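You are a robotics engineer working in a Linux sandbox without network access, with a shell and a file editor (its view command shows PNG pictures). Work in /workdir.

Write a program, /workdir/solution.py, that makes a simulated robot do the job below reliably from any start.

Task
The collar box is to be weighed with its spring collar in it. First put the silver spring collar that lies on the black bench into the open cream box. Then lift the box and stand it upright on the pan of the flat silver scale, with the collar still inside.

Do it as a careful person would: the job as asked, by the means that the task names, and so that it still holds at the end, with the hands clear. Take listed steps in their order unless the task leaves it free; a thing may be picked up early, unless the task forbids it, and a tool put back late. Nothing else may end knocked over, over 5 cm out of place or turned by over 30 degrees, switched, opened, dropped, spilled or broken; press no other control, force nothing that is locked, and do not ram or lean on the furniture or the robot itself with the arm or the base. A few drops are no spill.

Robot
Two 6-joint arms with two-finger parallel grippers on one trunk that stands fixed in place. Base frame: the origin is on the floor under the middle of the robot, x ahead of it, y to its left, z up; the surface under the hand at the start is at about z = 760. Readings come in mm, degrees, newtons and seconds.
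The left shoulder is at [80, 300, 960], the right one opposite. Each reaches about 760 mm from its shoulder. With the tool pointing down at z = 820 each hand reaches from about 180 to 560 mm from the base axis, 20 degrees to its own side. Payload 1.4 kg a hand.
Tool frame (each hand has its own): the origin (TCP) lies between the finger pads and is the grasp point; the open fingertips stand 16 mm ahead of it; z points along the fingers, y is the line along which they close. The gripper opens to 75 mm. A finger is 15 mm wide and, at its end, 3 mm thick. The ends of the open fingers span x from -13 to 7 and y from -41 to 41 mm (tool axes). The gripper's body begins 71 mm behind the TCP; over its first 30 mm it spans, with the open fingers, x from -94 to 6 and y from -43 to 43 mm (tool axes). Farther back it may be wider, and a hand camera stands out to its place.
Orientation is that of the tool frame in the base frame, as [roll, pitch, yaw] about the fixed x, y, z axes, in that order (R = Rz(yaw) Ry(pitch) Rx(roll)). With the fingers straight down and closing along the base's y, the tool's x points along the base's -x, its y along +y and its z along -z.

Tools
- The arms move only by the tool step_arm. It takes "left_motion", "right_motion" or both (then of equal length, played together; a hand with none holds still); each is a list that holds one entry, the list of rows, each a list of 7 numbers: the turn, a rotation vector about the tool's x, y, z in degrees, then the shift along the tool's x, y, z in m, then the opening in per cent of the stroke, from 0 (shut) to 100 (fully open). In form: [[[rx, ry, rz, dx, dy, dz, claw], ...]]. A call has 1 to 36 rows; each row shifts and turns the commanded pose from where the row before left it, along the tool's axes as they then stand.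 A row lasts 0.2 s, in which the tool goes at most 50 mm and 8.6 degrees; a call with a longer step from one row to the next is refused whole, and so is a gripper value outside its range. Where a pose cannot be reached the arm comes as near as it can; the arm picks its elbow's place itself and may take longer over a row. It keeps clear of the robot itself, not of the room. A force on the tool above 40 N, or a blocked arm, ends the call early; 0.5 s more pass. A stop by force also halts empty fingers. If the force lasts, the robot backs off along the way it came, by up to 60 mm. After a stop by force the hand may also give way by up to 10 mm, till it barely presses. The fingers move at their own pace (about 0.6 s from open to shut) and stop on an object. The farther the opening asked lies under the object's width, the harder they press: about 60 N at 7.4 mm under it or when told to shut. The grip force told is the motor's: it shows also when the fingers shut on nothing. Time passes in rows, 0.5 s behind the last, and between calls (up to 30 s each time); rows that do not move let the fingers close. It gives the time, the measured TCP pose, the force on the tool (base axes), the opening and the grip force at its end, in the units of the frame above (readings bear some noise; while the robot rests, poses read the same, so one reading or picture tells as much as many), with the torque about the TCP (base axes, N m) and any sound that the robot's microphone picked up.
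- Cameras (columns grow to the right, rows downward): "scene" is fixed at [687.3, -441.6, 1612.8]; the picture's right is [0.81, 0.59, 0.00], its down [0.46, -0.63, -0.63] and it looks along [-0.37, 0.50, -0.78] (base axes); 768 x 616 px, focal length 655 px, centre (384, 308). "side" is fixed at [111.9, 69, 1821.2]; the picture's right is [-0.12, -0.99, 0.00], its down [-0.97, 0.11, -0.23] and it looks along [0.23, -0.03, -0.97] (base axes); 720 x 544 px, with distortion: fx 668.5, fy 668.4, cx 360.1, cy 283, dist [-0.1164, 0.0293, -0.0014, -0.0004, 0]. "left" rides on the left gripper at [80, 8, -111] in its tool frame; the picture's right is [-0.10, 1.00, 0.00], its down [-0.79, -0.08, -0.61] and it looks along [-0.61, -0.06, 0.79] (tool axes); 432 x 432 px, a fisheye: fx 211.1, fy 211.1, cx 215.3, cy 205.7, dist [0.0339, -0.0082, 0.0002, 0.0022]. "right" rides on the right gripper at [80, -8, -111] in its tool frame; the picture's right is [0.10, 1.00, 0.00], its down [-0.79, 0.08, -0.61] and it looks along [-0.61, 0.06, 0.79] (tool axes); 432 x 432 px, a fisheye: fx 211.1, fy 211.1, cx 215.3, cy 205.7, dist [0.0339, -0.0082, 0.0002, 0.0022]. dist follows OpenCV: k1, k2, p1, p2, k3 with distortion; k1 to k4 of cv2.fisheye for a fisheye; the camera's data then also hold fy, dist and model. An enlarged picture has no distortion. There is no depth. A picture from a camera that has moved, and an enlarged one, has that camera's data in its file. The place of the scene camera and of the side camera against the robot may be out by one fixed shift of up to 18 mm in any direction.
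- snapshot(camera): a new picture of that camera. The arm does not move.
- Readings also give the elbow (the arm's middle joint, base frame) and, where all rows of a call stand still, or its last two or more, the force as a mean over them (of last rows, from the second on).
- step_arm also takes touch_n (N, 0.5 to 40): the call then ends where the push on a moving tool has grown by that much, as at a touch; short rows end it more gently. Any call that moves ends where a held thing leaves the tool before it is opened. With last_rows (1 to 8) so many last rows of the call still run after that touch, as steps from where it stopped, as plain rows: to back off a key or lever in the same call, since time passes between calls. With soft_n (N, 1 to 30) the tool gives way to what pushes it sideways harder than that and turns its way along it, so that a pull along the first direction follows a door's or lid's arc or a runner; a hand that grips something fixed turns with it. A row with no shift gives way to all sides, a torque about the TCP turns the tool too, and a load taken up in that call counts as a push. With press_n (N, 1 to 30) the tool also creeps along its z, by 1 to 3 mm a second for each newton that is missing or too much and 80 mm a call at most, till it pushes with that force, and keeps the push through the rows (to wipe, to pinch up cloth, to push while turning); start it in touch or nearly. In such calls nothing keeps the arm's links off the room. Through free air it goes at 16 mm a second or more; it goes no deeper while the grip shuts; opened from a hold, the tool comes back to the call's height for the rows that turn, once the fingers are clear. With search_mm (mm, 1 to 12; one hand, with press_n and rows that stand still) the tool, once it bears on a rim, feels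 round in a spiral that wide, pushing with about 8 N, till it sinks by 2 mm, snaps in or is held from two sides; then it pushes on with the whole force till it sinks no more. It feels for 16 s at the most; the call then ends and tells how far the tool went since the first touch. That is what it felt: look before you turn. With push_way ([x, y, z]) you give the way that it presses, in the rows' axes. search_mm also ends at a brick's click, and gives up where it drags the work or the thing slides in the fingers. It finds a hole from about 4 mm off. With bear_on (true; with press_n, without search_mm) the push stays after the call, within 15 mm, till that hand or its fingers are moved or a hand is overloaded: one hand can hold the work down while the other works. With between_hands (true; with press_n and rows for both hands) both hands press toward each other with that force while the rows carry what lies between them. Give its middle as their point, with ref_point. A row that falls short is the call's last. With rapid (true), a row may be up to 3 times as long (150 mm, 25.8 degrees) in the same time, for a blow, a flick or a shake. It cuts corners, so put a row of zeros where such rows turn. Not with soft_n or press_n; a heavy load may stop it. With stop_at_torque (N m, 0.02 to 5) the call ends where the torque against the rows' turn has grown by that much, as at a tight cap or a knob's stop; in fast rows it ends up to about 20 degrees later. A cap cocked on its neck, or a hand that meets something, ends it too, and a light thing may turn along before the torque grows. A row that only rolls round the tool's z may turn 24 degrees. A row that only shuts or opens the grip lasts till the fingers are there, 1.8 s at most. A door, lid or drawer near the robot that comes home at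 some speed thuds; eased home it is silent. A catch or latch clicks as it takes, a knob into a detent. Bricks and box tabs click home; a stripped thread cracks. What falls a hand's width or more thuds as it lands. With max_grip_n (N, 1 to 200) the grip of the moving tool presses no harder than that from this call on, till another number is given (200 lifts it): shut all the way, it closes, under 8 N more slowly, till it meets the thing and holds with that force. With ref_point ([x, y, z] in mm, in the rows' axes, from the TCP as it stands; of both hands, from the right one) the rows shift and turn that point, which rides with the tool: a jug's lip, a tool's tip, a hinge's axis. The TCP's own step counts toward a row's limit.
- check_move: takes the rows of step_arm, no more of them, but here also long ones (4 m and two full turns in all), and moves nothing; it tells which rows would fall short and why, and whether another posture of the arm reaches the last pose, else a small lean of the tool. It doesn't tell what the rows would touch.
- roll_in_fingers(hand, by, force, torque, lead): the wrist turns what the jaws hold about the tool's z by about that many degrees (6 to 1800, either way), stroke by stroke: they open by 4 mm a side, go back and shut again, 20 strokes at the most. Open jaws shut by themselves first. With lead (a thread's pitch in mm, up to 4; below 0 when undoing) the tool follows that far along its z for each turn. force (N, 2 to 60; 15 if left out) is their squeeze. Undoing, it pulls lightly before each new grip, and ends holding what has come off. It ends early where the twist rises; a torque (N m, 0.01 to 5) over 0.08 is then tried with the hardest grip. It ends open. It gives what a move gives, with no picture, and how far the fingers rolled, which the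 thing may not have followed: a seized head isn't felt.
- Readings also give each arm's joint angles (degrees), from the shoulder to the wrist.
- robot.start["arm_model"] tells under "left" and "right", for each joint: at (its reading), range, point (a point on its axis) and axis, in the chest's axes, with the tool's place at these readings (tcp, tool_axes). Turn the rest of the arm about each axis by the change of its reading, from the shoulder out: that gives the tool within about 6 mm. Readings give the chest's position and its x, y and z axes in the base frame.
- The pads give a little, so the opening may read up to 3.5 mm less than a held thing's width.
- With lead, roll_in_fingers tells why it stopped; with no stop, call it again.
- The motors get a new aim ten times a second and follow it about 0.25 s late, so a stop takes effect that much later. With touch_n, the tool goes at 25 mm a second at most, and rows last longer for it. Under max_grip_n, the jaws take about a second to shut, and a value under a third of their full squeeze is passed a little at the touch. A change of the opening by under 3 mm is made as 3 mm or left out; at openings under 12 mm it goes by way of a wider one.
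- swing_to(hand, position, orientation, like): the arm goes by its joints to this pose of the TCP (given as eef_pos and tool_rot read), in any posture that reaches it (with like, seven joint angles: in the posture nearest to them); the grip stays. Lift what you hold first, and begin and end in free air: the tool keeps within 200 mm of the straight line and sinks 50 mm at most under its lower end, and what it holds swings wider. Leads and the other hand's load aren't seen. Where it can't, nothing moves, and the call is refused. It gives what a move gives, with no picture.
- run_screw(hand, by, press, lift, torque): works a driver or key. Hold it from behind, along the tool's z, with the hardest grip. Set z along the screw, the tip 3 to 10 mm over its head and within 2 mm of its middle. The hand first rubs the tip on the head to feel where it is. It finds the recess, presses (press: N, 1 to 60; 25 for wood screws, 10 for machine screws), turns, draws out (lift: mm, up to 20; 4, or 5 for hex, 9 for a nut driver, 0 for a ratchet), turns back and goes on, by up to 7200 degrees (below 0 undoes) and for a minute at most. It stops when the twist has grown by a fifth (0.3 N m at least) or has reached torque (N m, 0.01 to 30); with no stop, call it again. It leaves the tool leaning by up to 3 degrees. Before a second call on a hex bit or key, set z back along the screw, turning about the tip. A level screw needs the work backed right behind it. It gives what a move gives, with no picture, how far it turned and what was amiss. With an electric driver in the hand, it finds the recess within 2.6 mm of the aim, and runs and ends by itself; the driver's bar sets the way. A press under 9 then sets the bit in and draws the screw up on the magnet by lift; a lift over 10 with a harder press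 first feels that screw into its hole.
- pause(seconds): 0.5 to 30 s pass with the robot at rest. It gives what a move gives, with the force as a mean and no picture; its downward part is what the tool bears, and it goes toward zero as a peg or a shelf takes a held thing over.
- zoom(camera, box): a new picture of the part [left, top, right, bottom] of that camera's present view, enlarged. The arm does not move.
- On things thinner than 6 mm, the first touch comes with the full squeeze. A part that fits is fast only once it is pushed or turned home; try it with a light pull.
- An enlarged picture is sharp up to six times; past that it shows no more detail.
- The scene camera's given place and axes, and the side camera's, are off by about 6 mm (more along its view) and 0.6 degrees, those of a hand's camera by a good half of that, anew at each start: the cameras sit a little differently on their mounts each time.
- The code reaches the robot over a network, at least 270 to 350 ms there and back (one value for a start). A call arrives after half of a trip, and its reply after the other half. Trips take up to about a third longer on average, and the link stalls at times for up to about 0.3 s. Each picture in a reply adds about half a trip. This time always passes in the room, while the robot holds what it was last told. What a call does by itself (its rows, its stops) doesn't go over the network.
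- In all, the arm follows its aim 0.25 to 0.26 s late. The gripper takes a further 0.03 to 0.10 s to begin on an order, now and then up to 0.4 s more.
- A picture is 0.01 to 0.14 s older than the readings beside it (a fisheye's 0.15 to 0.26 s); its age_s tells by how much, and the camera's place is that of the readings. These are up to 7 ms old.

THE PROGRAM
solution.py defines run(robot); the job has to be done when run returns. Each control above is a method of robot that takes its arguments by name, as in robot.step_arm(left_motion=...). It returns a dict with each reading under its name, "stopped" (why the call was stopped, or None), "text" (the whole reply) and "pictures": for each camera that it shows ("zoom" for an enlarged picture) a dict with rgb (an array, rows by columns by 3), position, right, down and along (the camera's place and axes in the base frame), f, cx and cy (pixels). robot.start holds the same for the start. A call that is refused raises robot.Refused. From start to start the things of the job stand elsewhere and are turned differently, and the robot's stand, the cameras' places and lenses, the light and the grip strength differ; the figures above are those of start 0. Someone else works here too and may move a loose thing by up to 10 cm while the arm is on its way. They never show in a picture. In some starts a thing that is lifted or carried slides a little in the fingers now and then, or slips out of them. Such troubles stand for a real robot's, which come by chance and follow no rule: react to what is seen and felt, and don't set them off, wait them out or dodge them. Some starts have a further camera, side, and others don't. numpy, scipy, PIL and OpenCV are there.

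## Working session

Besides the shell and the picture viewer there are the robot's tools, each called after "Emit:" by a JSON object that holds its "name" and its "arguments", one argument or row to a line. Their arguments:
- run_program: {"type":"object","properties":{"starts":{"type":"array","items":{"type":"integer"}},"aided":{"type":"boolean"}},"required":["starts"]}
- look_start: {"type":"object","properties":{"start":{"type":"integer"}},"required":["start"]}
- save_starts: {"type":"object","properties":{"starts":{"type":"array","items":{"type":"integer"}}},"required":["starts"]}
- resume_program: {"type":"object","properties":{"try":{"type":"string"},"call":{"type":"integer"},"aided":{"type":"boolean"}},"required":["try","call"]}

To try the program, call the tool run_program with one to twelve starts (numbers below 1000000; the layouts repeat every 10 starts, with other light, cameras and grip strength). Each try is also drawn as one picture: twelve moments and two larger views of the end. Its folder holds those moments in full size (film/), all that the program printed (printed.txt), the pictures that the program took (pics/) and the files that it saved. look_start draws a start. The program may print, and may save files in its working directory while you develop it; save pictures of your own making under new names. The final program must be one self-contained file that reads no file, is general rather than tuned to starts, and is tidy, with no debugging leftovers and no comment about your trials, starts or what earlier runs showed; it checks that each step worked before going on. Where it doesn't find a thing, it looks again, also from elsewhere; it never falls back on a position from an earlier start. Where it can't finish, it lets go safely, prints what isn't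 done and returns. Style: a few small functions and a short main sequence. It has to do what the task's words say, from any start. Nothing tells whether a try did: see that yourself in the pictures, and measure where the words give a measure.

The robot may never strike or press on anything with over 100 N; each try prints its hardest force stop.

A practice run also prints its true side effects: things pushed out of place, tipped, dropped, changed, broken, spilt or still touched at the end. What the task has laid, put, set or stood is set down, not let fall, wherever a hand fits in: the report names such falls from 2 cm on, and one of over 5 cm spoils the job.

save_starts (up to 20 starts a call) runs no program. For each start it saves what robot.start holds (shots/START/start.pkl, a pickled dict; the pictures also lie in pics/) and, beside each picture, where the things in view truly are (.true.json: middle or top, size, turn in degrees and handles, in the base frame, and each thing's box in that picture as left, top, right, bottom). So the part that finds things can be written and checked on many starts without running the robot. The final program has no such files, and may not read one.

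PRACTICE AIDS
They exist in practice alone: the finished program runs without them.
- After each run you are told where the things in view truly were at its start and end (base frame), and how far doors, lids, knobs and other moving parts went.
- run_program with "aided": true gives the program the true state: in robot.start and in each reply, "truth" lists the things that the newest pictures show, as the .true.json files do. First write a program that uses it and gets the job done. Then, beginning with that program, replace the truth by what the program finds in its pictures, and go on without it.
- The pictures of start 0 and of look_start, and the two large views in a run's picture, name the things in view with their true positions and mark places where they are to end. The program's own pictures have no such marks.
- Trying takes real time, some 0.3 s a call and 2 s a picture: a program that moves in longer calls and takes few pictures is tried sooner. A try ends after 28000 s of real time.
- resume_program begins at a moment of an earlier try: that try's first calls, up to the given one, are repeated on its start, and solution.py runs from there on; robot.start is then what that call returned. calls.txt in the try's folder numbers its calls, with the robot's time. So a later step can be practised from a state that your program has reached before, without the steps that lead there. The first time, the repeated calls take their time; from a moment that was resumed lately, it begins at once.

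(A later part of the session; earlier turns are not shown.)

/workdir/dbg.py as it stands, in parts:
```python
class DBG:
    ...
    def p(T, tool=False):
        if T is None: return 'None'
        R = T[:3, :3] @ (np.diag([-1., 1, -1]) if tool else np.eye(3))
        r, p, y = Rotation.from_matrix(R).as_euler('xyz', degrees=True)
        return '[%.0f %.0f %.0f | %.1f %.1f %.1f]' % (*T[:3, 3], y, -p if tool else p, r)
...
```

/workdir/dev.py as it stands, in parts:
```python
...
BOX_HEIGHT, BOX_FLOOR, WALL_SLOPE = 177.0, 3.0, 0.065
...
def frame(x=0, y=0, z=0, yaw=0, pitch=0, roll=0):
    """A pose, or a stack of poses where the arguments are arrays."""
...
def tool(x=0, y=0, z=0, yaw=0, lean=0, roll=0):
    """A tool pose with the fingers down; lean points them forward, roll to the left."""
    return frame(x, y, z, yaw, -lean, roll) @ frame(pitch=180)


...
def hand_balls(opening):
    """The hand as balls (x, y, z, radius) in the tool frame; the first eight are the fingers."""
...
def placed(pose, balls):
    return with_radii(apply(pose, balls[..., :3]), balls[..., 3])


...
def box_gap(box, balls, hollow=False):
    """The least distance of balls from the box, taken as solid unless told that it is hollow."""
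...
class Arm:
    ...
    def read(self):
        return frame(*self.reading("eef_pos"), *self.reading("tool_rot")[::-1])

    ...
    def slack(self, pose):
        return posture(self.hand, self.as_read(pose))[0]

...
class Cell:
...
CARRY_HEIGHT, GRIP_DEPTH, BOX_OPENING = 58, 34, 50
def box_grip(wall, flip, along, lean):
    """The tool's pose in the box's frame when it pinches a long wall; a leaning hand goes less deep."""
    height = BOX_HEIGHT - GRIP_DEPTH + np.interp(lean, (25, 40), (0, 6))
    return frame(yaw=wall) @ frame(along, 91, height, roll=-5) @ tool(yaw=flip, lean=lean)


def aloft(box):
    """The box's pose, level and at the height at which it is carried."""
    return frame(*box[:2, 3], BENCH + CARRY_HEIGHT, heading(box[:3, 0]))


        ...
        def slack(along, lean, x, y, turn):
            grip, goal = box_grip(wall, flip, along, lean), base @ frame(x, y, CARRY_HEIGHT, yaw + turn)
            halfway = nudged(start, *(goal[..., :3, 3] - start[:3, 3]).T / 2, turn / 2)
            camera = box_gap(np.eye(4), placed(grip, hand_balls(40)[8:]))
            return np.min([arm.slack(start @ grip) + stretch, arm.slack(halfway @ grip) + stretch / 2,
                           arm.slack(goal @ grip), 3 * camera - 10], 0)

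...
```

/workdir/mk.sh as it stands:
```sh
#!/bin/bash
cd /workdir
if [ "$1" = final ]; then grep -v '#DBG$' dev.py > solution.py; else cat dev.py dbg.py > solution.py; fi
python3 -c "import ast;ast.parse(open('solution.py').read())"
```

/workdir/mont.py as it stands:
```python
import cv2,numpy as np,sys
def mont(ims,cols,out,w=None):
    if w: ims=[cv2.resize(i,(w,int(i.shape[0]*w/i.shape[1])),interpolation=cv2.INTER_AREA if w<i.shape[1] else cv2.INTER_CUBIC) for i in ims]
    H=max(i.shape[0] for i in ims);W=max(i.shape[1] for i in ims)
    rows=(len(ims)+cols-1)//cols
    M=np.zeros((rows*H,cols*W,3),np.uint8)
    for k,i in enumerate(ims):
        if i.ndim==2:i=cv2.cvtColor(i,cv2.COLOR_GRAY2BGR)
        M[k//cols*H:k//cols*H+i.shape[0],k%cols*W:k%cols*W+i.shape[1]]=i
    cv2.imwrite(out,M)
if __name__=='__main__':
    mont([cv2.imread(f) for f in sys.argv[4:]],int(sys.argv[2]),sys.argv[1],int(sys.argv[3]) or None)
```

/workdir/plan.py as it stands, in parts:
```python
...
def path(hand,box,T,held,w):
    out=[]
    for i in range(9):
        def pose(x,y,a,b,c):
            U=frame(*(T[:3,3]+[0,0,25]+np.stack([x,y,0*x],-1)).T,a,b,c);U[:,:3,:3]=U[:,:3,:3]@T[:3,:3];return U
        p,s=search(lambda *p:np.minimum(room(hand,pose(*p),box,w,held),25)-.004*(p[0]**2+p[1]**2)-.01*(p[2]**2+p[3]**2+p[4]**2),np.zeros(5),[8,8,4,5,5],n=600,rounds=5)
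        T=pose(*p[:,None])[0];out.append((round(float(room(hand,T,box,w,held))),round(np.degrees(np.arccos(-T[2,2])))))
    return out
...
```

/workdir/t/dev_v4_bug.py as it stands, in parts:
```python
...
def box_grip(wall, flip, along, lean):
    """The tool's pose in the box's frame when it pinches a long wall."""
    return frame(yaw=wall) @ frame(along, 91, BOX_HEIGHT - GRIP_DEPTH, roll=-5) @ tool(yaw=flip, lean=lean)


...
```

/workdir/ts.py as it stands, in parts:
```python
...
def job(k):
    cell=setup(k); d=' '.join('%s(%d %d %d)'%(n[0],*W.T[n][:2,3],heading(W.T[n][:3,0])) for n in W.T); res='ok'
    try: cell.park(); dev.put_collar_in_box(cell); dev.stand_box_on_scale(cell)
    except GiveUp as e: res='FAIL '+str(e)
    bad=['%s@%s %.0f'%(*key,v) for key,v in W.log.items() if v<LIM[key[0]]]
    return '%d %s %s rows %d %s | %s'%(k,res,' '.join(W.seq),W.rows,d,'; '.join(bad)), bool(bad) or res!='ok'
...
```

Emit:
{"name": "run_program", "arguments": {
  "starts": [400,411,422,433,444,455,466,477,488,499]
}}

```text
start 400: the program ran to its end; ended at 131 s after 73 calls; force stops 0; side effects: none; picture: runs/019_start400/film.png
truly, at the start (base frame, mm): spring collar middle [459.0, -160.0, 771.0], turned 142.0 degrees; A-marked box top [412.0, 56.0, 763.0], turned -176.0 degrees; A-marked box middle [412.0, 56.0, 848.0], turned -176.0 degrees; kitchen scale pan top [364.0, 290.0, 778.0], turned -90.0 degrees; kitchen scale middle [346.0, 290.0, 769.0], turned -90.0 degrees; kitchen scale tare button middle [260.0, 235.0, 779.0], slid to -0.0 (shut 0.0, open 2.0); collar grip middle [482.0, -161.0, 775.0], turned to -0.0 degrees (shut 0.0, open 40.0); A-marked box front latch middle [552.0, 65.0, 911.0], turned to 165.0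 degrees (shut 0.0, open 165.0); A-marked box rear latch middle [272.0, 47.0, 911.0], turned to 165.0 degrees (shut 0.0, open 165.0); grey latch tongue middle [562.0, 66.0, 904.0], turned to 0.0 degrees (shut 0.0, open 20.0); grey latch tongue middle [262.0, 46.0, 904.0], turned to 0.0 degrees (shut 0.0, open 20.0)
truly, at the end (base frame, mm): spring collar middle [383.0, 277.0, 792.0], turned 143.0 degrees; A-marked box top [365.0, 295.0, 781.0], turned 143.0 degrees; A-marked box middle [365.0, 295.0, 866.0], turned 143.0 degrees; kitchen scale pan top [364.0, 290.0, 778.0], turned -90.0 degrees; A-marked box rear latch middle [253.0, 380.0, 929.0], turned to 165.0 degrees (shut 0.0, open 165.0); grey latch tongue middle [245.0, 386.0, 922.0], turned to 0.0 degrees (shut 0.0, open 20.0); A-marked box front latch middle [477.0, 211.0, 929.0], turned to 165.0 degrees (shut 0.0, open 165.0); grey latch tongue middle [485.0, 205.0, 922.0], turned to 0.0 degrees (shut 0.0, open 20.0); kitchen scale middle [346.0, 290.0, 769.0], turned -90.0 degrees; collar grip middle [407.0, 277.0, 796.0], turned to -0.0 degrees (shut 0.0, open 40.0); kitchen scale tare button middle [260.0, 235.0, 779.0], slid to -0.0 (shut 0.0, open 2.0)
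truly, parts that move: kitchen scale tare button slides from 0 (shut) to 2 (open) mm: -0 at the start, -0 to -0 on the way, -0 at the end; collar grip turns from 0 (shut) to 40 (open) degrees: -0 at the start, -0 to 2.7 on the way, -0 at the end; A-marked box front latch turns from 0 (shut) to 165 (open) degrees: 165 at the start, 165 to 165 on the way, 165 at the end; A-marked box rear latch turns from 0 (shut) to 165 (open) degrees: 165 at the start, 165 to 165 on the way, 165 at the end; grey latch tongue turns from 0 (shut) to 20 (open) degrees: 0 at the start, 0 to 0 on the way, 0 at the end; grey latch tongue turns from 0 (shut) to 20 (open) degrees: 0 at the start, 0 to 0 on the way, 0 at the end; grey latch tongue turns from 0 (shut) to 20 (open) degrees: 0 at the start, 0 to 0 on the way, 0 at the end; grey latch tongue turns from 0 (shut) to 20 (open) degrees: 0 at the start, 0 to 0 on the way, 0 at the end

start 411: the program ran to its end; ended at 144 s after 82 calls; force stops 0; side effects: none; picture: runs/019_start411/film.png
truly, at the start (base frame, mm): spring collar middle [652.0, -229.0, 771.0], turned 157.0 degrees; A-marked box top [568.0, -27.0, 763.0], turned 11.0 degrees; A-marked box middle [568.0, -27.0, 848.0], turned 11.0 degrees; kitchen scale pan top [548.0, 228.0, 778.0], turned -90.0 degrees; kitchen scale tare button middle [444.0, 173.0, 779.0], slid to -0.0 (shut 0.0, open 2.0); kitchen scale middle [530.0, 228.0, 769.0], turned -90.0 degrees; grey latch tongue middle [420.0, -55.0, 904.0], turned to 0.0 degrees (shut 0.0, open 20.0); A-marked box front latch middle [430.0, -53.0, 911.0], turned to 165.0 degrees (shut 0.0, open 165.0); collar grip middle [676.0, -223.0, 775.0], turned to -0.0 degrees (shut 0.0,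 open 40.0); A-marked box rear latch middle [706.0, -1.0, 911.0], turned to 165.0 degrees (shut 0.0, open 165.0); grey latch tongue middle [716.0, 1.0, 904.0], turned to 0.0 degrees (shut 0.0, open 20.0)
truly, at the end (base frame, mm): spring collar middle [570.0, 215.0, 792.0], turned 148.0 degrees; A-marked box top [552.0, 239.0, 781.0], turned -31.0 degrees; A-marked box middle [552.0, 239.0, 866.0], turned -31.0 degrees; kitchen scale pan top [548.0, 228.0, 778.0], turned -90.0 degrees; kitchen scale tare button middle [444.0, 173.0, 779.0], slid to -0.0 (shut 0.0, open 2.0); kitchen scale middle [530.0, 228.0, 769.0], turned -90.0 degrees; collar grip middle [594.0, 217.0, 796.0], turned to -0.0 degrees (shut 0.0, open 40.0); A-marked box rear latch middle [673.0, 166.0, 929.0], turned to 165.0 degrees (shut 0.0, open 165.0)
truly, parts that move: kitchen scale tare button slides from 0 (shut) to 2 (open) mm: -0 at the start, -0 to -0 on the way, -0 at the end; grey latch tongue turns from 0 (shut) to 20 (open) degrees: 0 at the start, 0 to 0 on the way, 0 at the end; A-marked box front latch turns from 0 (shut) to 165 (open) degrees: 165 at the start, 165 to 165 on the way, 165 at the end; collar grip turns from 0 (shut) to 40 (open) degrees: -0 at the start, -0 to 2.7 on the way, -0 at the end; A-marked box rear latch turns from 0 (shut) to 165 (open) degrees: 165 at the start, 165 to 165 on the way, 165 at the end; grey latch tongue turns from 0 (shut) to 20 (open) degrees: 0 at the start, 0 to 0 on the way, 0 at the end; grey latch tongue turns from 0 (shut) to 20 (open) degrees: 0 at the start, 0 to 0 on the way, 0 at the end; grey latch tongue turns from 0 (shut) to 20 (open) degrees: 0 at the start, 0 to 0 on the way, 0 at the end

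start 422: the program ran to its end; ended at 143 s after 81 calls; force stops 0; side effects: none; picture: runs/019_start422/film.png
truly, at the start (base frame, mm): spring collar middle [503.0, -215.0, 771.0], turned 180.0 degrees; A-marked box middle [476.0, 19.0, 848.0], turned 180.0 degrees; kitchen scale pan top [548.0, 255.0, 778.0], turned -90.0 degrees; kitchen scale tare button middle [444.0, 200.0, 779.0], slid to -0.0 (shut 0.0, open 2.0); kitchen scale middle [530.0, 255.0, 769.0], turned -90.0 degrees; collar grip middle [523.0, -201.0, 775.0], turned to -0.0 degrees (shut 0.0, open 40.0); A-marked box front latch middle [617.0, 18.0, 911.0], turned to 165.0 degrees (shut 0.0, open 165.0); grey latch tongue middle [626.0, 18.0, 904.0], turned to 0.0 degrees (shut 0.0, open 20.0)
truly, at the end (base frame, mm): spring collar middle [554.0, 280.0, 792.0], turned -86.0 degrees; A-marked box top [544.0, 251.0, 781.0], turned -91.0 degrees; A-marked box middle [544.0, 251.0, 866.0], turned -91.0 degrees; kitchen scale pan top [548.0, 255.0, 778.0], turned -90.0 degrees; A-marked box front latch middle [546.0, 391.0, 929.0], turned to 165.0 degrees (shut 0.0, open 165.0); grey latch tongue middle [546.0, 401.0, 922.0], turned to 0.0 degrees (shut 0.0, open 20.0); kitchen scale tare button middle [444.0, 200.0, 779.0], slid to -0.0 (shut 0.0, open 2.0); collar grip middle [538.0, 298.0, 796.0], turned to -0.0 degrees (shut 0.0, open 40.0); kitchen scale middle [530.0, 255.0, 769.0], turned -90.0 degrees; A-marked box rear latch middle [542.0, 110.0, 929.0], turned to 165.0 degrees (shut 0.0, open 165.0); grey latch tongue middle [542.0, 100.0, 922.0], turned to 0.0 degrees (shut 0.0, open 20.0)
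truly, parts that move: kitchen scale tare button slides from 0 (shut) to 2 (open) mm: -0 at the start, -0 to -0 on the way, -0 at the end; collar grip turns from 0 (shut) to 40 (open) degrees: -0 at the start, -0 to 3.3 on the way, -0 at the end; A-marked box front latch turns from 0 (shut) to 165 (open) degrees: 165 at the start, 165 to 165 on the way, 165 at the end; grey latch tongue turns from 0 (shut) to 20 (open) degrees: 0 at the start, 0 to 0 on the way, 0 at the end; grey strap end turns from 0 (shut) to 33 (open) degrees: -0 at the start, -0 to -0 on the way, -0 at the end; A-marked box rear latch turns from 0 (shut) to 165 (open) degrees: 165 at the start, 165 to 165 on the way, 165 at the end; grey latch tongue turns from 0 (shut) to 20 (open) degrees: 0 at the start, 0 to 0 on the way, 0 at the end; grey latch tongue turns from 0 (shut) to 20 (open) degrees: 0 at the start, 0 to 0 on the way, 0 at the end

start 433: the program ran to its end; ended at 142 s after 78 calls; force stops 0; side effects: none; picture: runs/019_start433/film.png
truly, at the start (base frame, mm): spring collar middle [564.0, -164.0, 771.0], turned -178.0 degrees; A-marked box top [457.0, 16.0, 763.0], turned 4.0 degrees; A-marked box middle [457.0, 16.0, 848.0], turned 4.0 degrees; kitchen scale pan top [485.0, 240.0, 778.0], turned -90.0 degrees; kitchen scale middle [467.0, 240.0, 769.0], turned -90.0 degrees; kitchen scale tare button middle [381.0, 185.0, 779.0], slid to -0.0 (shut 0.0, open 2.0); collar grip middle [583.0, -150.0, 775.0], turned to -0.0 degrees (shut 0.0, open 40.0); A-marked box rear latch middle [597.0, 26.0, 911.0], turned to 165.0 degrees (shut 0.0, open 165.0); grey latch tongue middle [607.0, 27.0, 904.0], turned to 0.0 degrees (shut 0.0, open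 20.0)
truly, at the end (base frame, mm): spring collar middle [498.0, 224.0, 792.0], turned 142.0 degrees; A-marked box top [488.0, 242.0, 781.0], turned -37.0 degrees; A-marked box middle [488.0, 242.0, 866.0], turned -37.0 degrees; kitchen scale pan top [485.0, 240.0, 778.0], turned -90.0 degrees; grey latch tongue middle [369.0, 334.0, 922.0], turned to 0.0 degrees (shut 0.0, open 20.0); kitchen scale tare button middle [381.0, 185.0, 779.0], slid to -0.0 (shut 0.0, open 2.0); kitchen scale middle [467.0, 240.0, 769.0], turned -90.0 degrees; collar grip middle [522.0, 223.0, 796.0], turned to -0.0 degrees (shut 0.0, open 40.0); A-marked box rear latch middle [600.0, 157.0, 929.0], turned to 165.0 degrees (shut 0.0, open 165.0); grey latch tongue middle [608.0, 151.0, 922.0], turned to 0.0 degrees (shut 0.0, open 20.0)
truly, parts that move: kitchen scale tare button slides from 0 (shut) to 2 (open) mm: -0 at the start, -0 to -0 on the way, -0 at the end; collar grip turns from 0 (shut) to 40 (open) degrees: -0 at the start, -0 to 2.3 on the way, -0 at the end; A-marked box rear latch turns from 0 (shut) to 165 (open) degrees: 165 at the start, 165 to 165 on the way, 165 at the end; grey latch tongue turns from 0 (shut) to 20 (open) degrees: 0 at the start, 0 to 0 on the way, 0 at the end; grey strap end turns from 0 (shut) to 33 (open) degrees: -0 at the start, -0 to -0 on the way, -0 at the end; A-marked box lid handle slides from 0 (shut) to 22 (open) mm: -0 at the start, -0 to -0 on the way, -0 at the end; grey strap end turns from 0 (shut) to 33 (open) degrees: -0 at the start, -0 to -0 on the way, -0 at the end; grey strap end turns from 0 (shut) to 33 (open) degrees: -0 at the start, -0 to -0 on the way, -0 at the end

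start 444: the program ran to its end; ended at 170 s after 91 calls; force stops 0; side effects: none; picture: runs/019_start444/film.png
truly, at the start (base frame, mm): spring collar middle [367.0, -209.0, 771.0], turned -94.0 degrees; A-marked box middle [520.0, 93.0, 848.0], turned 0.0 degrees; kitchen scale pan top [498.0, 303.0, 778.0], turned -90.0 degrees; kitchen scale tare button middle [394.0, 248.0, 779.0], slid to -0.0 (shut 0.0, open 2.0); kitchen scale middle [480.0, 303.0, 769.0], turned -90.0 degrees; collar grip middle [354.0, -189.0, 775.0], turned to -0.0 degrees (shut 0.0, open 40.0); A-marked box front latch middle [379.0, 93.0, 911.0], turned to 165.0 degrees (shut 0.0, open 165.0); grey latch tongue middle [370.0, 93.0, 904.0], turned to 0.0 degrees (shut 0.0, open 20.0); A-marked box rear latch middle [661.0, 93.0, 911.0], turned to 165.0 degrees (shut 0.0, open 165.0); grey latch tongue middle [670.0, 93.0, 904.0], turned to 0.0 degrees (shut 0.0, open 20.0)
truly, at the end (base frame, mm): spring collar middle [542.0, 306.0, 792.0], turned 151.0 degrees; A-marked box top [499.0, 302.0, 781.0], turned -37.0 degrees; A-marked box middle [499.0, 302.0, 866.0], turned -37.0 degrees; kitchen scale pan top [498.0, 303.0, 778.0], turned -90.0 degrees; A-marked box front latch middle [387.0, 387.0, 929.0], turned to 165.0 degrees (shut 0.0, open 165.0); grey latch tongue middle [380.0, 393.0, 922.0], turned to 0.0 degrees (shut 0.0, open 20.0); kitchen scale tare button middle [394.0, 248.0, 779.0], slid to -0.0 (shut 0.0, open 2.0); kitchen scale middle [480.0, 303.0, 769.0], turned -90.0 degrees; A-marked box rear latch middle [611.0, 217.0, 929.0], turned to 165.0 degrees (shut 0.0, open 165.0); collar grip middle [566.0, 309.0, 796.0], turned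 to -0.0 degrees (shut 0.0, open 40.0); grey latch tongue middle [619.0, 211.0, 922.0], turned to 0.0 degrees (shut 0.0, open 20.0)
truly, parts that move: kitchen scale tare button slides from 0 (shut) to 2 (open) mm: -0 at the start, -0 to -0 on the way, -0 at the end; collar grip turns from 0 (shut) to 40 (open) degrees: -0 at the start, -0 to 2.4 on the way, -0 at the end; A-marked box front latch turns from 0 (shut) to 165 (open) degrees: 165 at the start, 165 to 165 on the way, 165 at the end; grey latch tongue turns from 0 (shut) to 20 (open) degrees: 0 at the start, 0 to 0 on the way, 0 at the end; A-marked box rear latch turns from 0 (shut) to 165 (open) degrees: 165 at the start, 165 to 165 on the way, 165 at the end; grey latch tongue turns from 0 (shut) to 20 (open) degrees: 0 at the start, 0 to 0 on the way, 0 at the end; grey latch tongue turns from 0 (shut) to 20 (open) degrees: 0 at the start, 0 to 0 on the way, 0 at the end; grey strap end turns from 0 (shut) to 33 (open) degrees: -0 at the start, -0 to -0 on the way, -0 at the end

start 455: the program ran to its end; ended at 204 s after 104 calls; force stops 0; side effects: none; picture: runs/019_start455/film.png
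truly, at the start (base frame, mm): spring collar middle [585.0, -275.0, 771.0], turned 73.0 degrees; A-marked box middle [612.0, -34.0, 848.0], turned 12.0 degrees; kitchen scale pan top [579.0, 190.0, 778.0], turned -90.0 degrees; kitchen scale tare button middle [475.0, 135.0, 779.0], slid to -0.0 (shut 0.0, open 2.0); collar grip middle [592.0, -298.0, 775.0], turned to -0.0 degrees (shut 0.0, open 40.0); kitchen scale middle [561.0, 190.0, 769.0], turned -90.0 degrees; grey latch tongue middle [465.0, -65.0, 904.0], turned to 0.0 degrees (shut 0.0, open 20.0); A-marked box front latch middle [474.0, -63.0, 911.0], turned to 165.0 degrees (shut 0.0, open 165.0)
truly, at the end (base frame, mm): spring collar middle [594.0, 207.0, 792.0], turned -104.0 degrees; A-marked box top [593.0, 197.0, 781.0], turned 82.0 degrees; A-marked box middle [593.0, 197.0, 866.0], turned 82.0 degrees; kitchen scale pan top [579.0, 190.0, 778.0], turned -90.0 degrees; kitchen scale tare button middle [475.0, 135.0, 779.0], slid to -0.0 (shut 0.0, open 2.0); collar grip middle [585.0, 229.0, 796.0], turned to -0.0 degrees (shut 0.0, open 40.0); kitchen scale middle [561.0, 190.0, 769.0], turned -90.0 degrees; A-marked box front latch middle [574.0, 57.0, 929.0], turned to 165.0 degrees (shut 0.0, open 165.0); grey latch tongue middle [573.0, 48.0, 922.0], turned to 0.0 degrees (shut 0.0, open 20.0)
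truly, parts that move: kitchen scale tare button slides from 0 (shut) to 2 (open) mm: -0 at the start, -0 to -0 on the way, -0 at the end; collar grip turns from 0 (shut) to 40 (open) degrees: -0 at the start, -0 to 0.2 on the way, -0 at the end; grey latch tongue turns from 0 (shut) to 20 (open) degrees: 0 at the start, 0 to 0 on the way, 0 at the end; A-marked box front latch turns from 0 (shut) to 165 (open) degrees: 165 at the start, 165 to 165 on the way, 165 at the end; grey strap end turns from 0 (shut) to 33 (open) degrees: -0 at the start, -0 to -0 on the way, -0 at the end; A-marked box lid handle slides from 0 (shut) to 22 (open) mm: -0 at the start, -0 to -0 on the way, -0 at the end; grey strap end turns from 0 (shut) to 33 (open) degrees: -0 at the start, -0 to -0 on the way, -0 at the end; grey strap end turns from 0 (shut) to 33 (open) degrees: -0 at the start, -0 to -0 on the way, -0 at the end

start 466: the program ran to its end; ended at 140 s after 80 calls; force stops 0; side effects: none; picture: runs/019_start466/film.png
truly, at the start (base frame, mm): spring collar middle [344.0, -239.0, 771.0], turned 162.0 degrees; A-marked box middle [425.0, -21.0, 848.0], turned -173.0 degrees; kitchen scale pan top [498.0, 223.0, 778.0], turned -90.0 degrees; collar grip middle [367.0, -232.0, 775.0], turned to -0.0 degrees (shut 0.0, open 40.0); kitchen scale middle [480.0, 223.0, 769.0], turned -90.0 degrees; kitchen scale tare button middle [394.0, 168.0, 779.0], slid to -0.0 (shut 0.0, open 2.0); A-marked box front latch middle [565.0, -3.0, 911.0], turned to 165.0 degrees (shut 0.0, open 165.0); grey latch tongue middle [574.0, -2.0, 904.0], turned to 0.0 degrees (shut 0.0, open 20.0)
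truly, at the end (base frame, mm): spring collar middle [520.0, 202.0, 792.0], turned 144.0 degrees; A-marked box top [499.0, 226.0, 781.0], turned 143.0 degrees; A-marked box middle [499.0, 226.0, 866.0], turned 143.0 degrees; kitchen scale pan top [498.0, 223.0, 778.0], turned -90.0 degrees; kitchen scale tare button middle [394.0, 168.0, 779.0], slid to -0.0 (shut 0.0, open 2.0); kitchen scale middle [480.0, 223.0, 769.0], turned -90.0 degrees; collar grip middle [544.0, 202.0, 796.0], turned to -0.0 degrees (shut 0.0, open 40.0); A-marked box front latch middle [611.0, 140.0, 929.0], turned to 165.0 degrees (shut 0.0, open 165.0); grey latch tongue middle [618.0, 134.0, 922.0], turned to 0.0 degrees (shut 0.0, open 20.0)
truly, parts that move: collar grip turns from 0 (shut) to 40 (open) degrees: -0 at the start, -0 to 3.1 on the way, -0 at the end; kitchen scale tare button slides from 0 (shut) to 2 (open) mm: -0 at the start, -0 to -0 on the way, -0 at the end; A-marked box front latch turns from 0 (shut) to 165 (open) degrees: 165 at the start, 165 to 165 on the way, 165 at the end; grey latch tongue turns from 0 (shut) to 20 (open) degrees: 0 at the start, 0 to 0 on the way, 0 at the end; grey strap end turns from 0 (shut) to 33 (open) degrees: -0 at the start, -0 to -0 on the way, -0 at the end; A-marked box rear latch turns from 0 (shut) to 165 (open) degrees: 165 at the start, 165 to 165 on the way, 165 at the end; grey latch tongue turns from 0 (shut) to 20 (open) degrees: 0 at the start, 0 to 0 on the way, 0 at the end; grey latch tongue turns from 0 (shut) to 20 (open) degrees: 0 at the start, 0 to 0 on the way, 0 at the end

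start 477: the program ran to its end; ended at 150 s after 83 calls; force stops 0; side effects: none; picture: runs/019_start477/film.png
truly, at the start (base frame, mm): spring collar middle [625.0, -284.0, 771.0], turned -133.0 degrees; A-marked box middle [539.0, 33.0, 848.0], turned -8.0 degrees; kitchen scale pan top [615.0, 290.0, 778.0], turned -90.0 degrees; kitchen scale tare button middle [511.0, 235.0, 779.0], slid to -0.0 (shut 0.0, open 2.0); kitchen scale middle [597.0, 290.0, 769.0], turned -90.0 degrees; grey latch tongue middle [390.0, 53.0, 904.0], turned to 0.0 degrees (shut 0.0, open 20.0); A-marked box front latch middle [400.0, 52.0, 911.0], turned to 165.0 degrees (shut 0.0, open 165.0); collar grip middle [628.0, -260.0, 775.0], turned to -0.0 degrees (shut 0.0, open 40.0); A-marked box rear latch middle [678.0, 14.0, 911.0], turned to 165.0 degrees (shut 0.0, open 165.0); grey latch tongue middle [688.0, 13.0, 904.0], turned to 0.0 degrees (shut 0.0, open 20.0)
truly, at the end (base frame, mm): spring collar middle [640.0, 270.0, 792.0], turned 163.0 degrees; A-marked box top [614.0, 296.0, 781.0], turned -36.0 degrees; A-marked box middle [614.0, 296.0, 866.0], turned -36.0 degrees; kitchen scale pan top [615.0, 290.0, 778.0], turned -90.0 degrees; kitchen scale tare button middle [511.0, 235.0, 779.0], slid to -0.0 (shut 0.0, open 2.0); kitchen scale middle [597.0, 290.0, 769.0], turned -90.0 degrees; collar grip middle [663.0, 278.0, 796.0], turned to -0.0 degrees (shut 0.0, open 40.0)
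truly, parts that move: kitchen scale tare button slides from 0 (shut) to 2 (open) mm: -0 at the start, -0 to -0 on the way, -0 at the end; grey latch tongue turns from 0 (shut) to 20 (open) degrees: 0 at the start, 0 to 0 on the way, 0 at the end; A-marked box front latch turns from 0 (shut) to 165 (open) degrees: 165 at the start, 165 to 165 on the way, 165 at the end; collar grip turns from 0 (shut) to 40 (open) degrees: -0 at the start, -0 to 2.3 on the way, -0 at the end; A-marked box rear latch turns from 0 (shut) to 165 (open) degrees: 165 at the start, 165 to 165 on the way, 165 at the end; grey latch tongue turns from 0 (shut) to 20 (open) degrees: 0 at the start, 0 to 0 on the way, 0 at the end; grey latch tongue turns from 0 (shut) to 20 (open) degrees: 0 at the start, 0 to 0 on the way, 0 at the end; grey strap end turns from 0 (shut) to 33 (open) degrees: -0 at the start, -0 to -0 on the way, -0 at the end

start 488: the simulator could not run this start; take another

start 499: the program ran to its end; ended at 177 s after 98 calls; force stops 0; side effects: none; picture: runs/019_start499/film.png
truly, at the start (base frame, mm): spring collar middle [447.0, -321.0, 771.0], turned -123.0 degrees; A-marked box middle [661.0, -121.0, 848.0], turned 89.0 degrees; kitchen scale pan top [577.0, 190.0, 778.0], turned -90.0 degrees; collar grip middle [446.0, -297.0, 775.0], turned to -0.0 degrees (shut 0.0, open 40.0); kitchen scale tare button middle [473.0, 135.0, 779.0], slid to -0.0 (shut 0.0, open 2.0); kitchen scale middle [559.0, 190.0, 769.0], turned -90.0 degrees; grey latch tongue middle [659.0, -271.0, 904.0], turned to 0.0 degrees (shut 0.0, open 20.0); A-marked box front latch middle [660.0, -262.0, 911.0], turned to 165.0 degrees (shut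 0.0, open 165.0); grey latch tongue middle [663.0, 29.0, 904.0], turned to 0.0 degrees (shut 0.0, open 20.0); A-marked box rear latch middle [662.0, 20.0, 911.0], turned to 165.0 degrees (shut 0.0, open 165.0)
truly, at the end (base frame, mm): spring collar middle [580.0, 215.0, 792.0], turned -87.0 degrees; A-marked box top [576.0, 191.0, 781.0], turned 92.0 degrees; A-marked box middle [576.0, 191.0, 866.0], turned 92.0 degrees; kitchen scale pan top [577.0, 190.0, 778.0], turned -90.0 degrees; A-marked box rear latch middle [571.0, 331.0, 929.0], turned to 165.0 degrees (shut 0.0, open 165.0); grey latch tongue middle [571.0, 341.0, 922.0], turned to 0.0 degrees (shut 0.0, open 20.0); collar grip middle [565.0, 234.0, 796.0], turned to -0.0 degrees (shut 0.0, open 40.0); kitchen scale tare button middle [473.0, 135.0, 779.0], slid to -0.0 (shut 0.0, open 2.0); kitchen scale middle [559.0, 190.0, 769.0], turned -90.0 degrees; A-marked box front latch middle [581.0, 50.0, 929.0], turned to 165.0 degrees (shut 0.0, open 165.0)
truly, parts that move: collar grip turns from 0 (shut) to 40 (open) degrees: -0 at the start, -0 to 2.6 on the way, -0 at the end; kitchen scale tare button slides from 0 (shut) to 2 (open) mm: -0 at the start, -0 to -0 on the way, -0 at the end; grey latch tongue turns from 0 (shut) to 20 (open) degrees: 0 at the start, 0 to 0 on the way, 0 at the end; A-marked box front latch turns from 0 (shut) to 165 (open) degrees: 165 at the start, 165 to 165 on the way, 165 at the end; grey latch tongue turns from 0 (shut) to 20 (open) degrees: 0 at the start, 0 to 0 on the way, 0 at the end; A-marked box rear latch turns from 0 (shut) to 165 (open) degrees: 165 at the start, 165 to 165 on the way, 165 at the end; grey latch tongue turns from 0 (shut) to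 20 (open) degrees: 0 at the start, 0 to 0 on the way, 0 at the end; grey strap end turns from 0 (shut) to 33 (open) degrees: -0 at the start, -0 to -0 on the way, -0 at the end
```

```bash
cd /workdir; ls runs/019_start488 2>&1 | head; cat runs/019_*/printed.txt | head; head -c 1500 runs/019_start444/calls.txt; echo; ls runs/019_start444 runs/019_start444/pics | head -20; python3 mont.py v/a.png 3 520 $(for k in 400 411 422 433 444 455 466 477 499; do ls runs/019_start$k/film/*.* | tail -1; done); ls runs/019_start444/film
```

```text
ls: cannot access 'runs/019_start488': No such file or directory
1 3.1 s step_arm
2 6.1 s step_arm
3 6.5 s snapshot
4 7.5 s zoom
5 8.9 s snapshot
6 9.8 s zoom
7 10.5 s snapshot
8 14.3 s zoom
9 22.0 s step_arm
10 23.0 s step_arm
11 23.3 s zoom
12 24.0 s snapshot
13 27.6 s step_arm
14 28.8 s step_arm
15 29.8 s step_arm
16 30.9 s step_arm
17 32.5 s step_arm
18 33.5 s step_arm
19 35.1 s step_arm
20 37.1 s step_arm
21 37.5 s snapshot
22 43.8 s step_arm
23 44.1 s snapshot
24 44.8 s zoom
25 48.4 s step_arm
26 49.4 s step_arm
27 52.4 s step_arm
28 55.2 s step_arm
29 56.1 s step_arm
30 58.7 s step_arm
31 65.5 s step_arm
32 68.4 s step_arm
33 68.7 s snapshot
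34 75.4 s step_arm
35 75.7 s snapshot
36 76.7 s zoom
37 77.3 s snapshot
38 78.9 s zoom
39 85.1 s step_arm
40 86.1 s step_arm
41 86.4 s snapshot
42 87.2 s zoom
43 90.4 s step_arm
44 91.5 s step_arm
45 92.5 s step_arm
46 94.3 s step_arm
47 96.3 s step_arm
48 97.3 s step_arm
49 97.6 s zoom
50 98.4 s snapshot
51 103.0 s step_arm
52 104.4 s step_arm
53 104.7 s zoom
54 105.5 s snapshot
55 110.5 s step_arm
56 112.1 s step_arm
57 114.5 s step_arm
58 118.4 s step_arm
59 118.7 s snapshot
60 119.7 s zoom
61 120.4 s zoom
62 125.7 s step_arm
63 126.7 s step_arm
64 127.7 s step_arm
65 128.0 s snapshot
66 128.7 s zoom
67 132.0 s step_arm
68 133.8 s step_arm
69 136.0 s step_arm
70 137.4 s step_arm
71 137.7 s zoom
72 138.5 s snapshot
73 142.5 s step_arm
74 142.7 s zoom
75 143.5 s snapshot
76 146.7 s step_arm
77 147.0 s zoom
78 147.8 s snapshot
79 151.7 s step_arm
80 152.0 s zoom
81 152.8 s snapshot
82 155.8 s st
runs/019_start444:
calls.txt
film
film.png
pics
printed.txt
solution.py

runs/019_start444/pics:
000_left.json
000_left.png
000_right.json
000_right.png
000_scene.json
000_scene.png
000_side.json
000_side.png
004_scene.json
004_scene.png
005_zoom.json
00_0s.png
01_9s.png
02_22s.png
03_44s.png
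04_55s.png
05_76s.png
06_85s.png
07_103s.png
08_118s.png
09_134s.png
10_152s.png
11_170s.png
```

View /workdir/runs/019_start444/film.png

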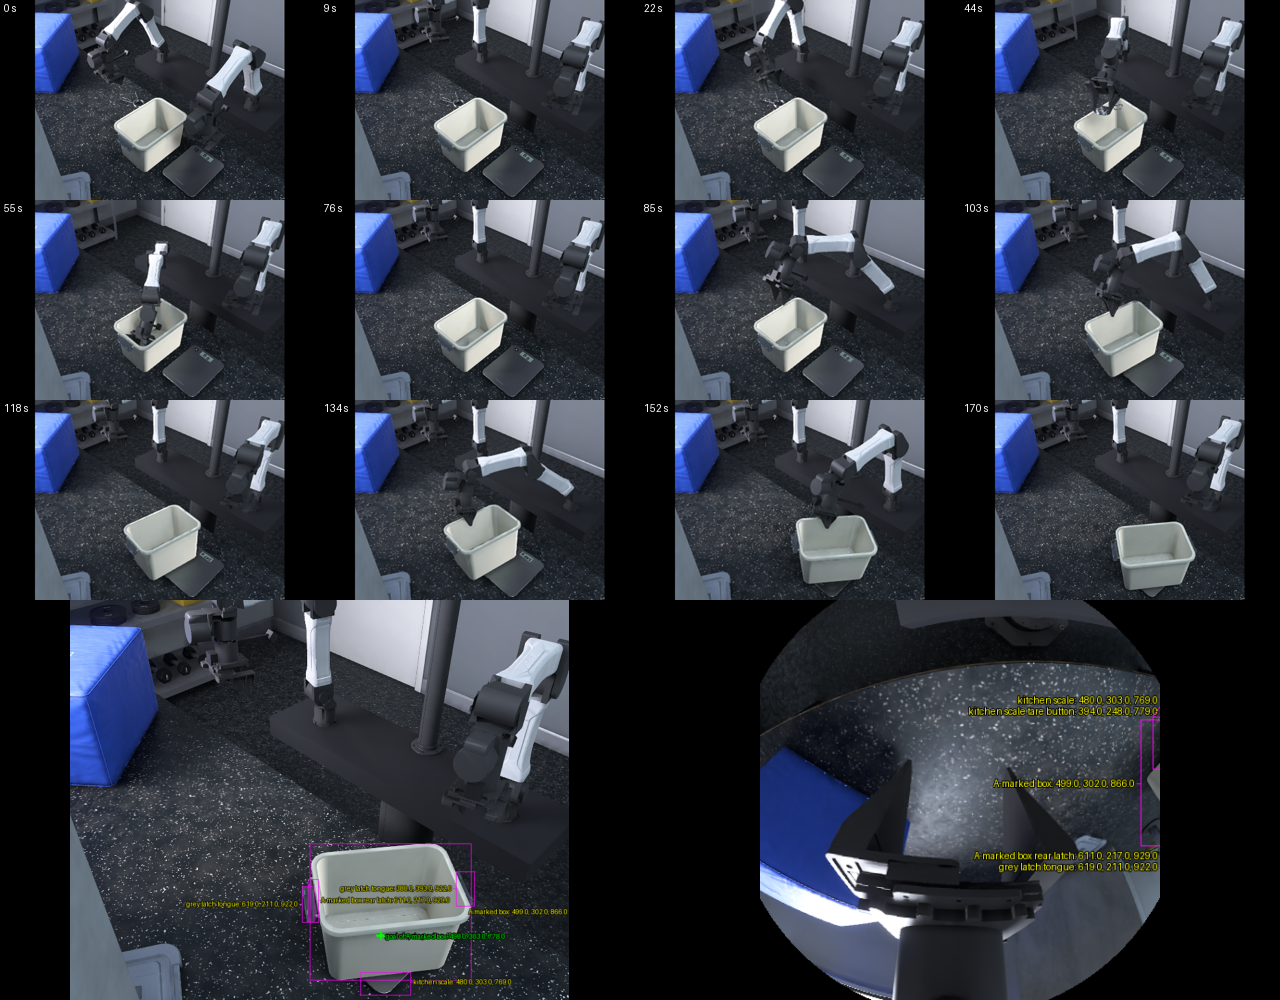

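```bash
cd /workdir; ls runs/019_start444/pics | grep png | tr '\n' ' '; python3 mont.py v/b.png 4 400 $(ls runs/019_start444/pics/*.png | awk -F/ '{n=substr($NF,1,3)+0; if(n>=41&&n<=62)print}')
```

```text
000_left.png 000_right.png 000_scene.png 000_side.png 004_scene.png 005_zoom.png 006_scene.png 007_zoom.png 008_scene.png 009_zoom.png 013_zoom.png 014_right.png 025_right.png 028_right.png 029_zoom.png 041_right.png 044_scene.png 045_zoom.png 046_scene.png 047_zoom.png 051_left.png 052_zoom.png 061_zoom.png 062_left.png 066_zoom.png 067_left.png 074_scene.png 075_zoom.png 076_zoom.png 081_left.png 082_zoom.png 088_zoom.png 089_left.png 092_zoom.png 093_left.png 095_zoom.png 096_left.png 099_zoom.png 100_left.png 109_scene.png 110_zoom.png 111_zoom.png 
```

View /workdir/v/b.png

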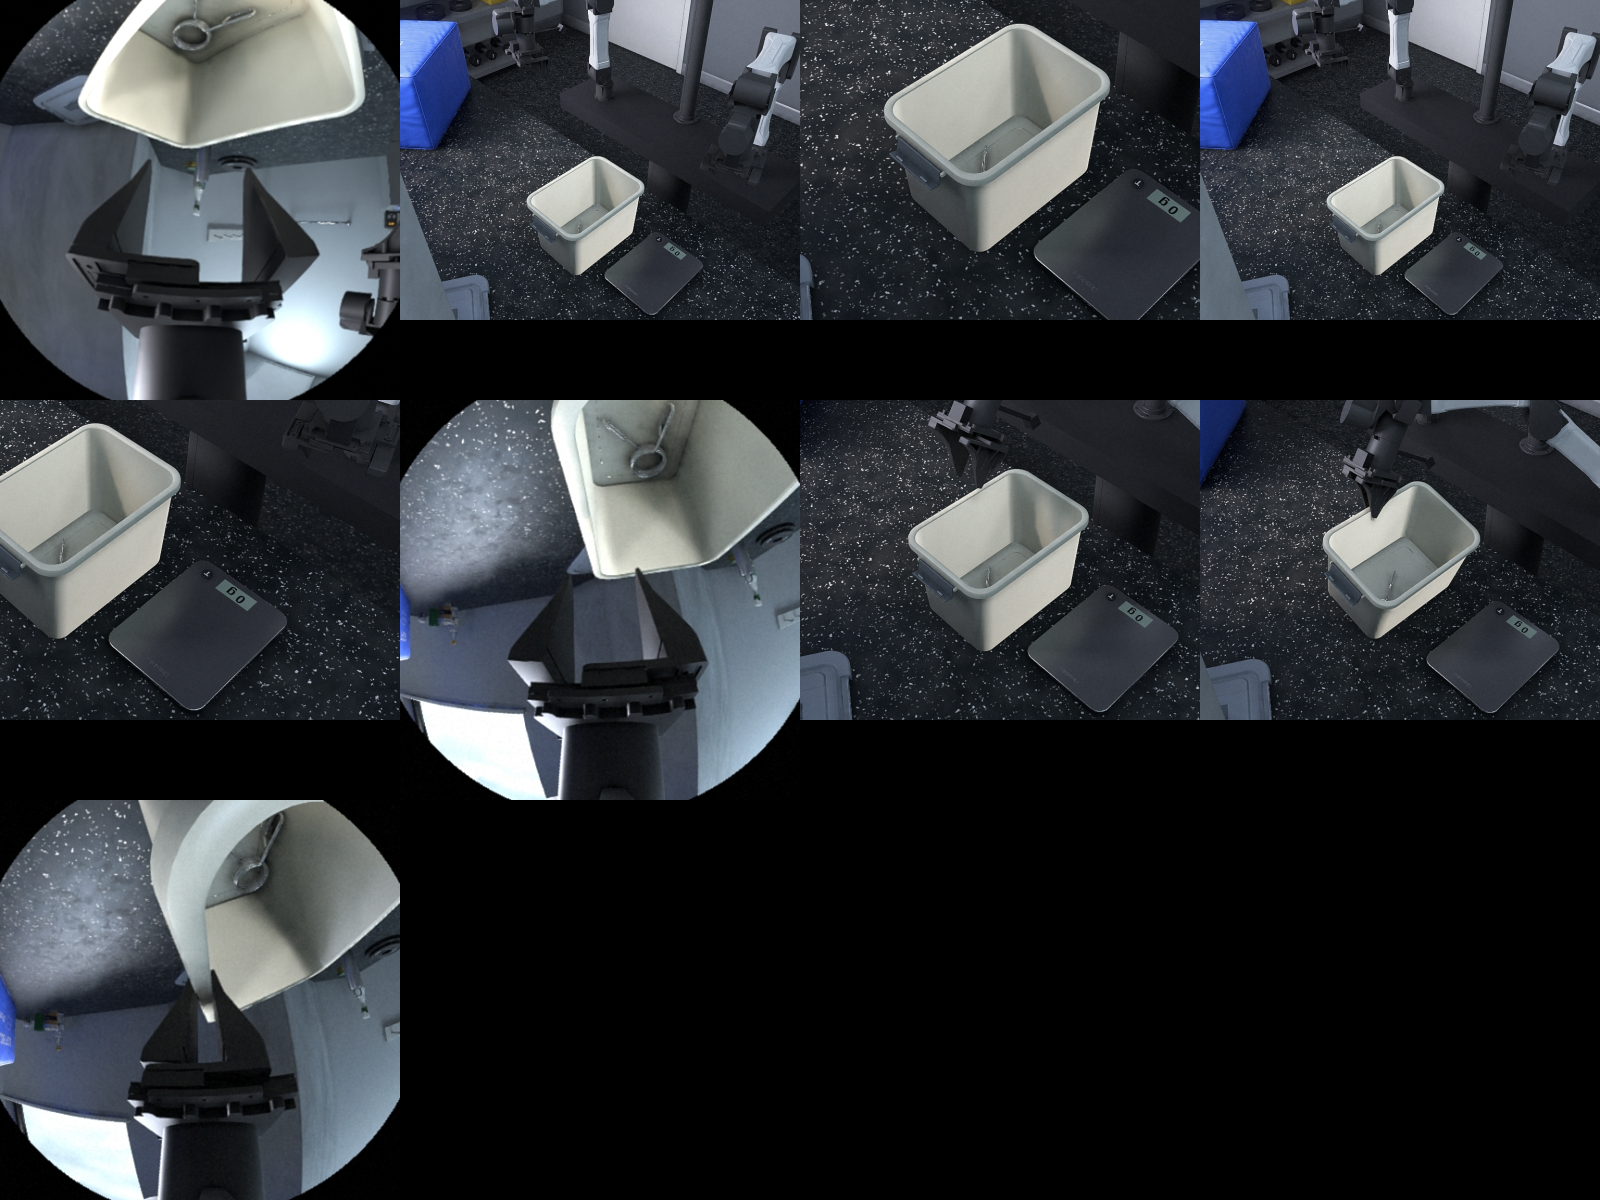

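```bash
cd /workdir; python3 - <<'E'
s=open('dev.py').read()
a='''    """The tool's pose in the box's frame when it pinches a long wall; a leaning hand goes less deep."""
    height = BOX_HEIGHT - GRIP_DEPTH + np.interp(lean, (25, 40), (0, 6))
    return frame(yaw=wall) @ frame(along, 91, height, roll=-5) @ tool(yaw=flip, lean=lean)
'''
b='''    """The tool's pose in the box's frame when it pinches a long wall."""
    return frame(yaw=wall) @ frame(along, 91, BOX_HEIGHT - GRIP_DEPTH, roll=-5) @ tool(yaw=flip, lean=lean)
'''
assert a in s
open('dev.py','w').write(s.replace(a,b))
E
cat > t/plans.py <<'E'
import sys; sys.path.insert(0,'/workdir')
import ts, dev, numpy as np
from dev import *
om=dev.move_box
def mb(cell,arm,g,dest):
    cam=box_gap(np.eye(4),placed(g,hand_balls(40)[8:]))
    print('   ',arm.hand,dev.DBG.p(g,1),'cam %.0f'%cam,'start slack %.0f'%arm.slack(cell.things['box']@g),'aloft %.0f'%arm.slack(aloft(cell.things['box'])@g))
    om(cell,arm,g,dest)
dev.move_box=mb
for k in range(10): print(ts.job(k)[0])
E
python3 t/plans.py; time python3 ts.py 10 130 | cut -c1-220
```

```text
    left [-0 -91 143 | -178.2 19.9 -5.3] cam 14 start slack 142 aloft 103
0 ok cr bl rows 244 c(484 -179 142) b(412 56 -176) s(346 290 0) | 
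    left [-16 91 143 | 2.9 30.4 -5.8] cam 9 start slack 44 aloft 20
1 ok cr bl rows 271 c(681 -241 157) b(568 -27 10) s(530 228 0) | 
    left [-1 -91 143 | -178.2 19.9 -5.3] cam 14 start slack 79 aloft 51
2 ok cr bl rows 256 c(535 -215 180) b(476 19 180) s(530 255 0) | 
    left [-1 91 143 | 2.5 26.2 -5.6] cam 11 start slack 122 aloft 92
3 ok cr bl rows 248 c(595 -162 -178) b(457 16 4) s(467 240 0) | 
    left [-0 91 143 | 1.8 19.7 -5.3] cam 14 start slack 62 aloft 35
4 ok cr bl rows 274 c(369 -177 -94) b(520 93 0) s(480 303 0) | 
    right [-23 -91 143 | -2.9 30.4 5.8] cam 9 start slack 12 aloft -11
    left [5 91 143 | 1.7 18.7 -5.3] cam 15 start slack 42 aloft 16
5 ok br cr bl rows 392 c(575 -305 73) b(612 -34 12) s(561 190 0) | 
    left [-1 -91 143 | -178.2 20.0 -5.3] cam 14 start slack 109 aloft 80
6 ok cr bl rows 240 c(374 -248 162) b(425 -21 -173) s(480 223 0) | 
    left [-4 91 143 | 2.6 27.0 -5.6] cam 11 start slack 51 aloft 26
7 ok cr bl rows 264 c(646 -260 -133) b(539 33 -8) s(597 290 0) | 
    right [0 91 143 | 178.2 19.9 5.3] cam 14 start slack 135 aloft 97
8 ok cr br rows 249 c(469 -416 -127) b(422 -238 -173) s(430 -2 0) | 
    right [-17 91 143 | 2.9 29.8 -5.8] cam 10 start slack 6 aloft -18
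    left [1 91 143 | 0.9 10.6 -5.1] cam 17 start slack 42 aloft 16
9 ok br cr bl rows 354 c(464 -294 -123) b(661 -121 89) s(559 190 0) | 
49 ok cr br bl rows 374 c(522 -340 -128) b(663 -117 79) s(564 199 0) | slack@deliver_collar/travel -2
51 ok br cr cr bl rows 411 c(763 -292 144) b(562 -21 5) s(536 232 -1) | bench@pick_collar -2
90 ok cr bl rows 252 c(435 -121 151) b(407 62 175) s(354 282 -3) | box@pick_collar 2; box@deliver_collar/travel 2
98 ok bl cr cr bl rows 492 c(501 -375 -148) b(417 -246 -176) s(425 -11 -4) | box-arm2@move_box/carry_box 16; box@deliver_collar/lower_collar 1
105 ok cr bl rows 323 c(499 -324 52) b(612 -36 6) s(568 190 2) | slack@approach_collar/travel -1; slack@deliver_collar/travel -2
120 done
real	3m39.587s
user	7m0.176s
sys	0m6.106s
```

```bash
cd /workdir; cp dev.py t/dev_v11.py; ./mk.sh dev
```

```text
(no output)
```

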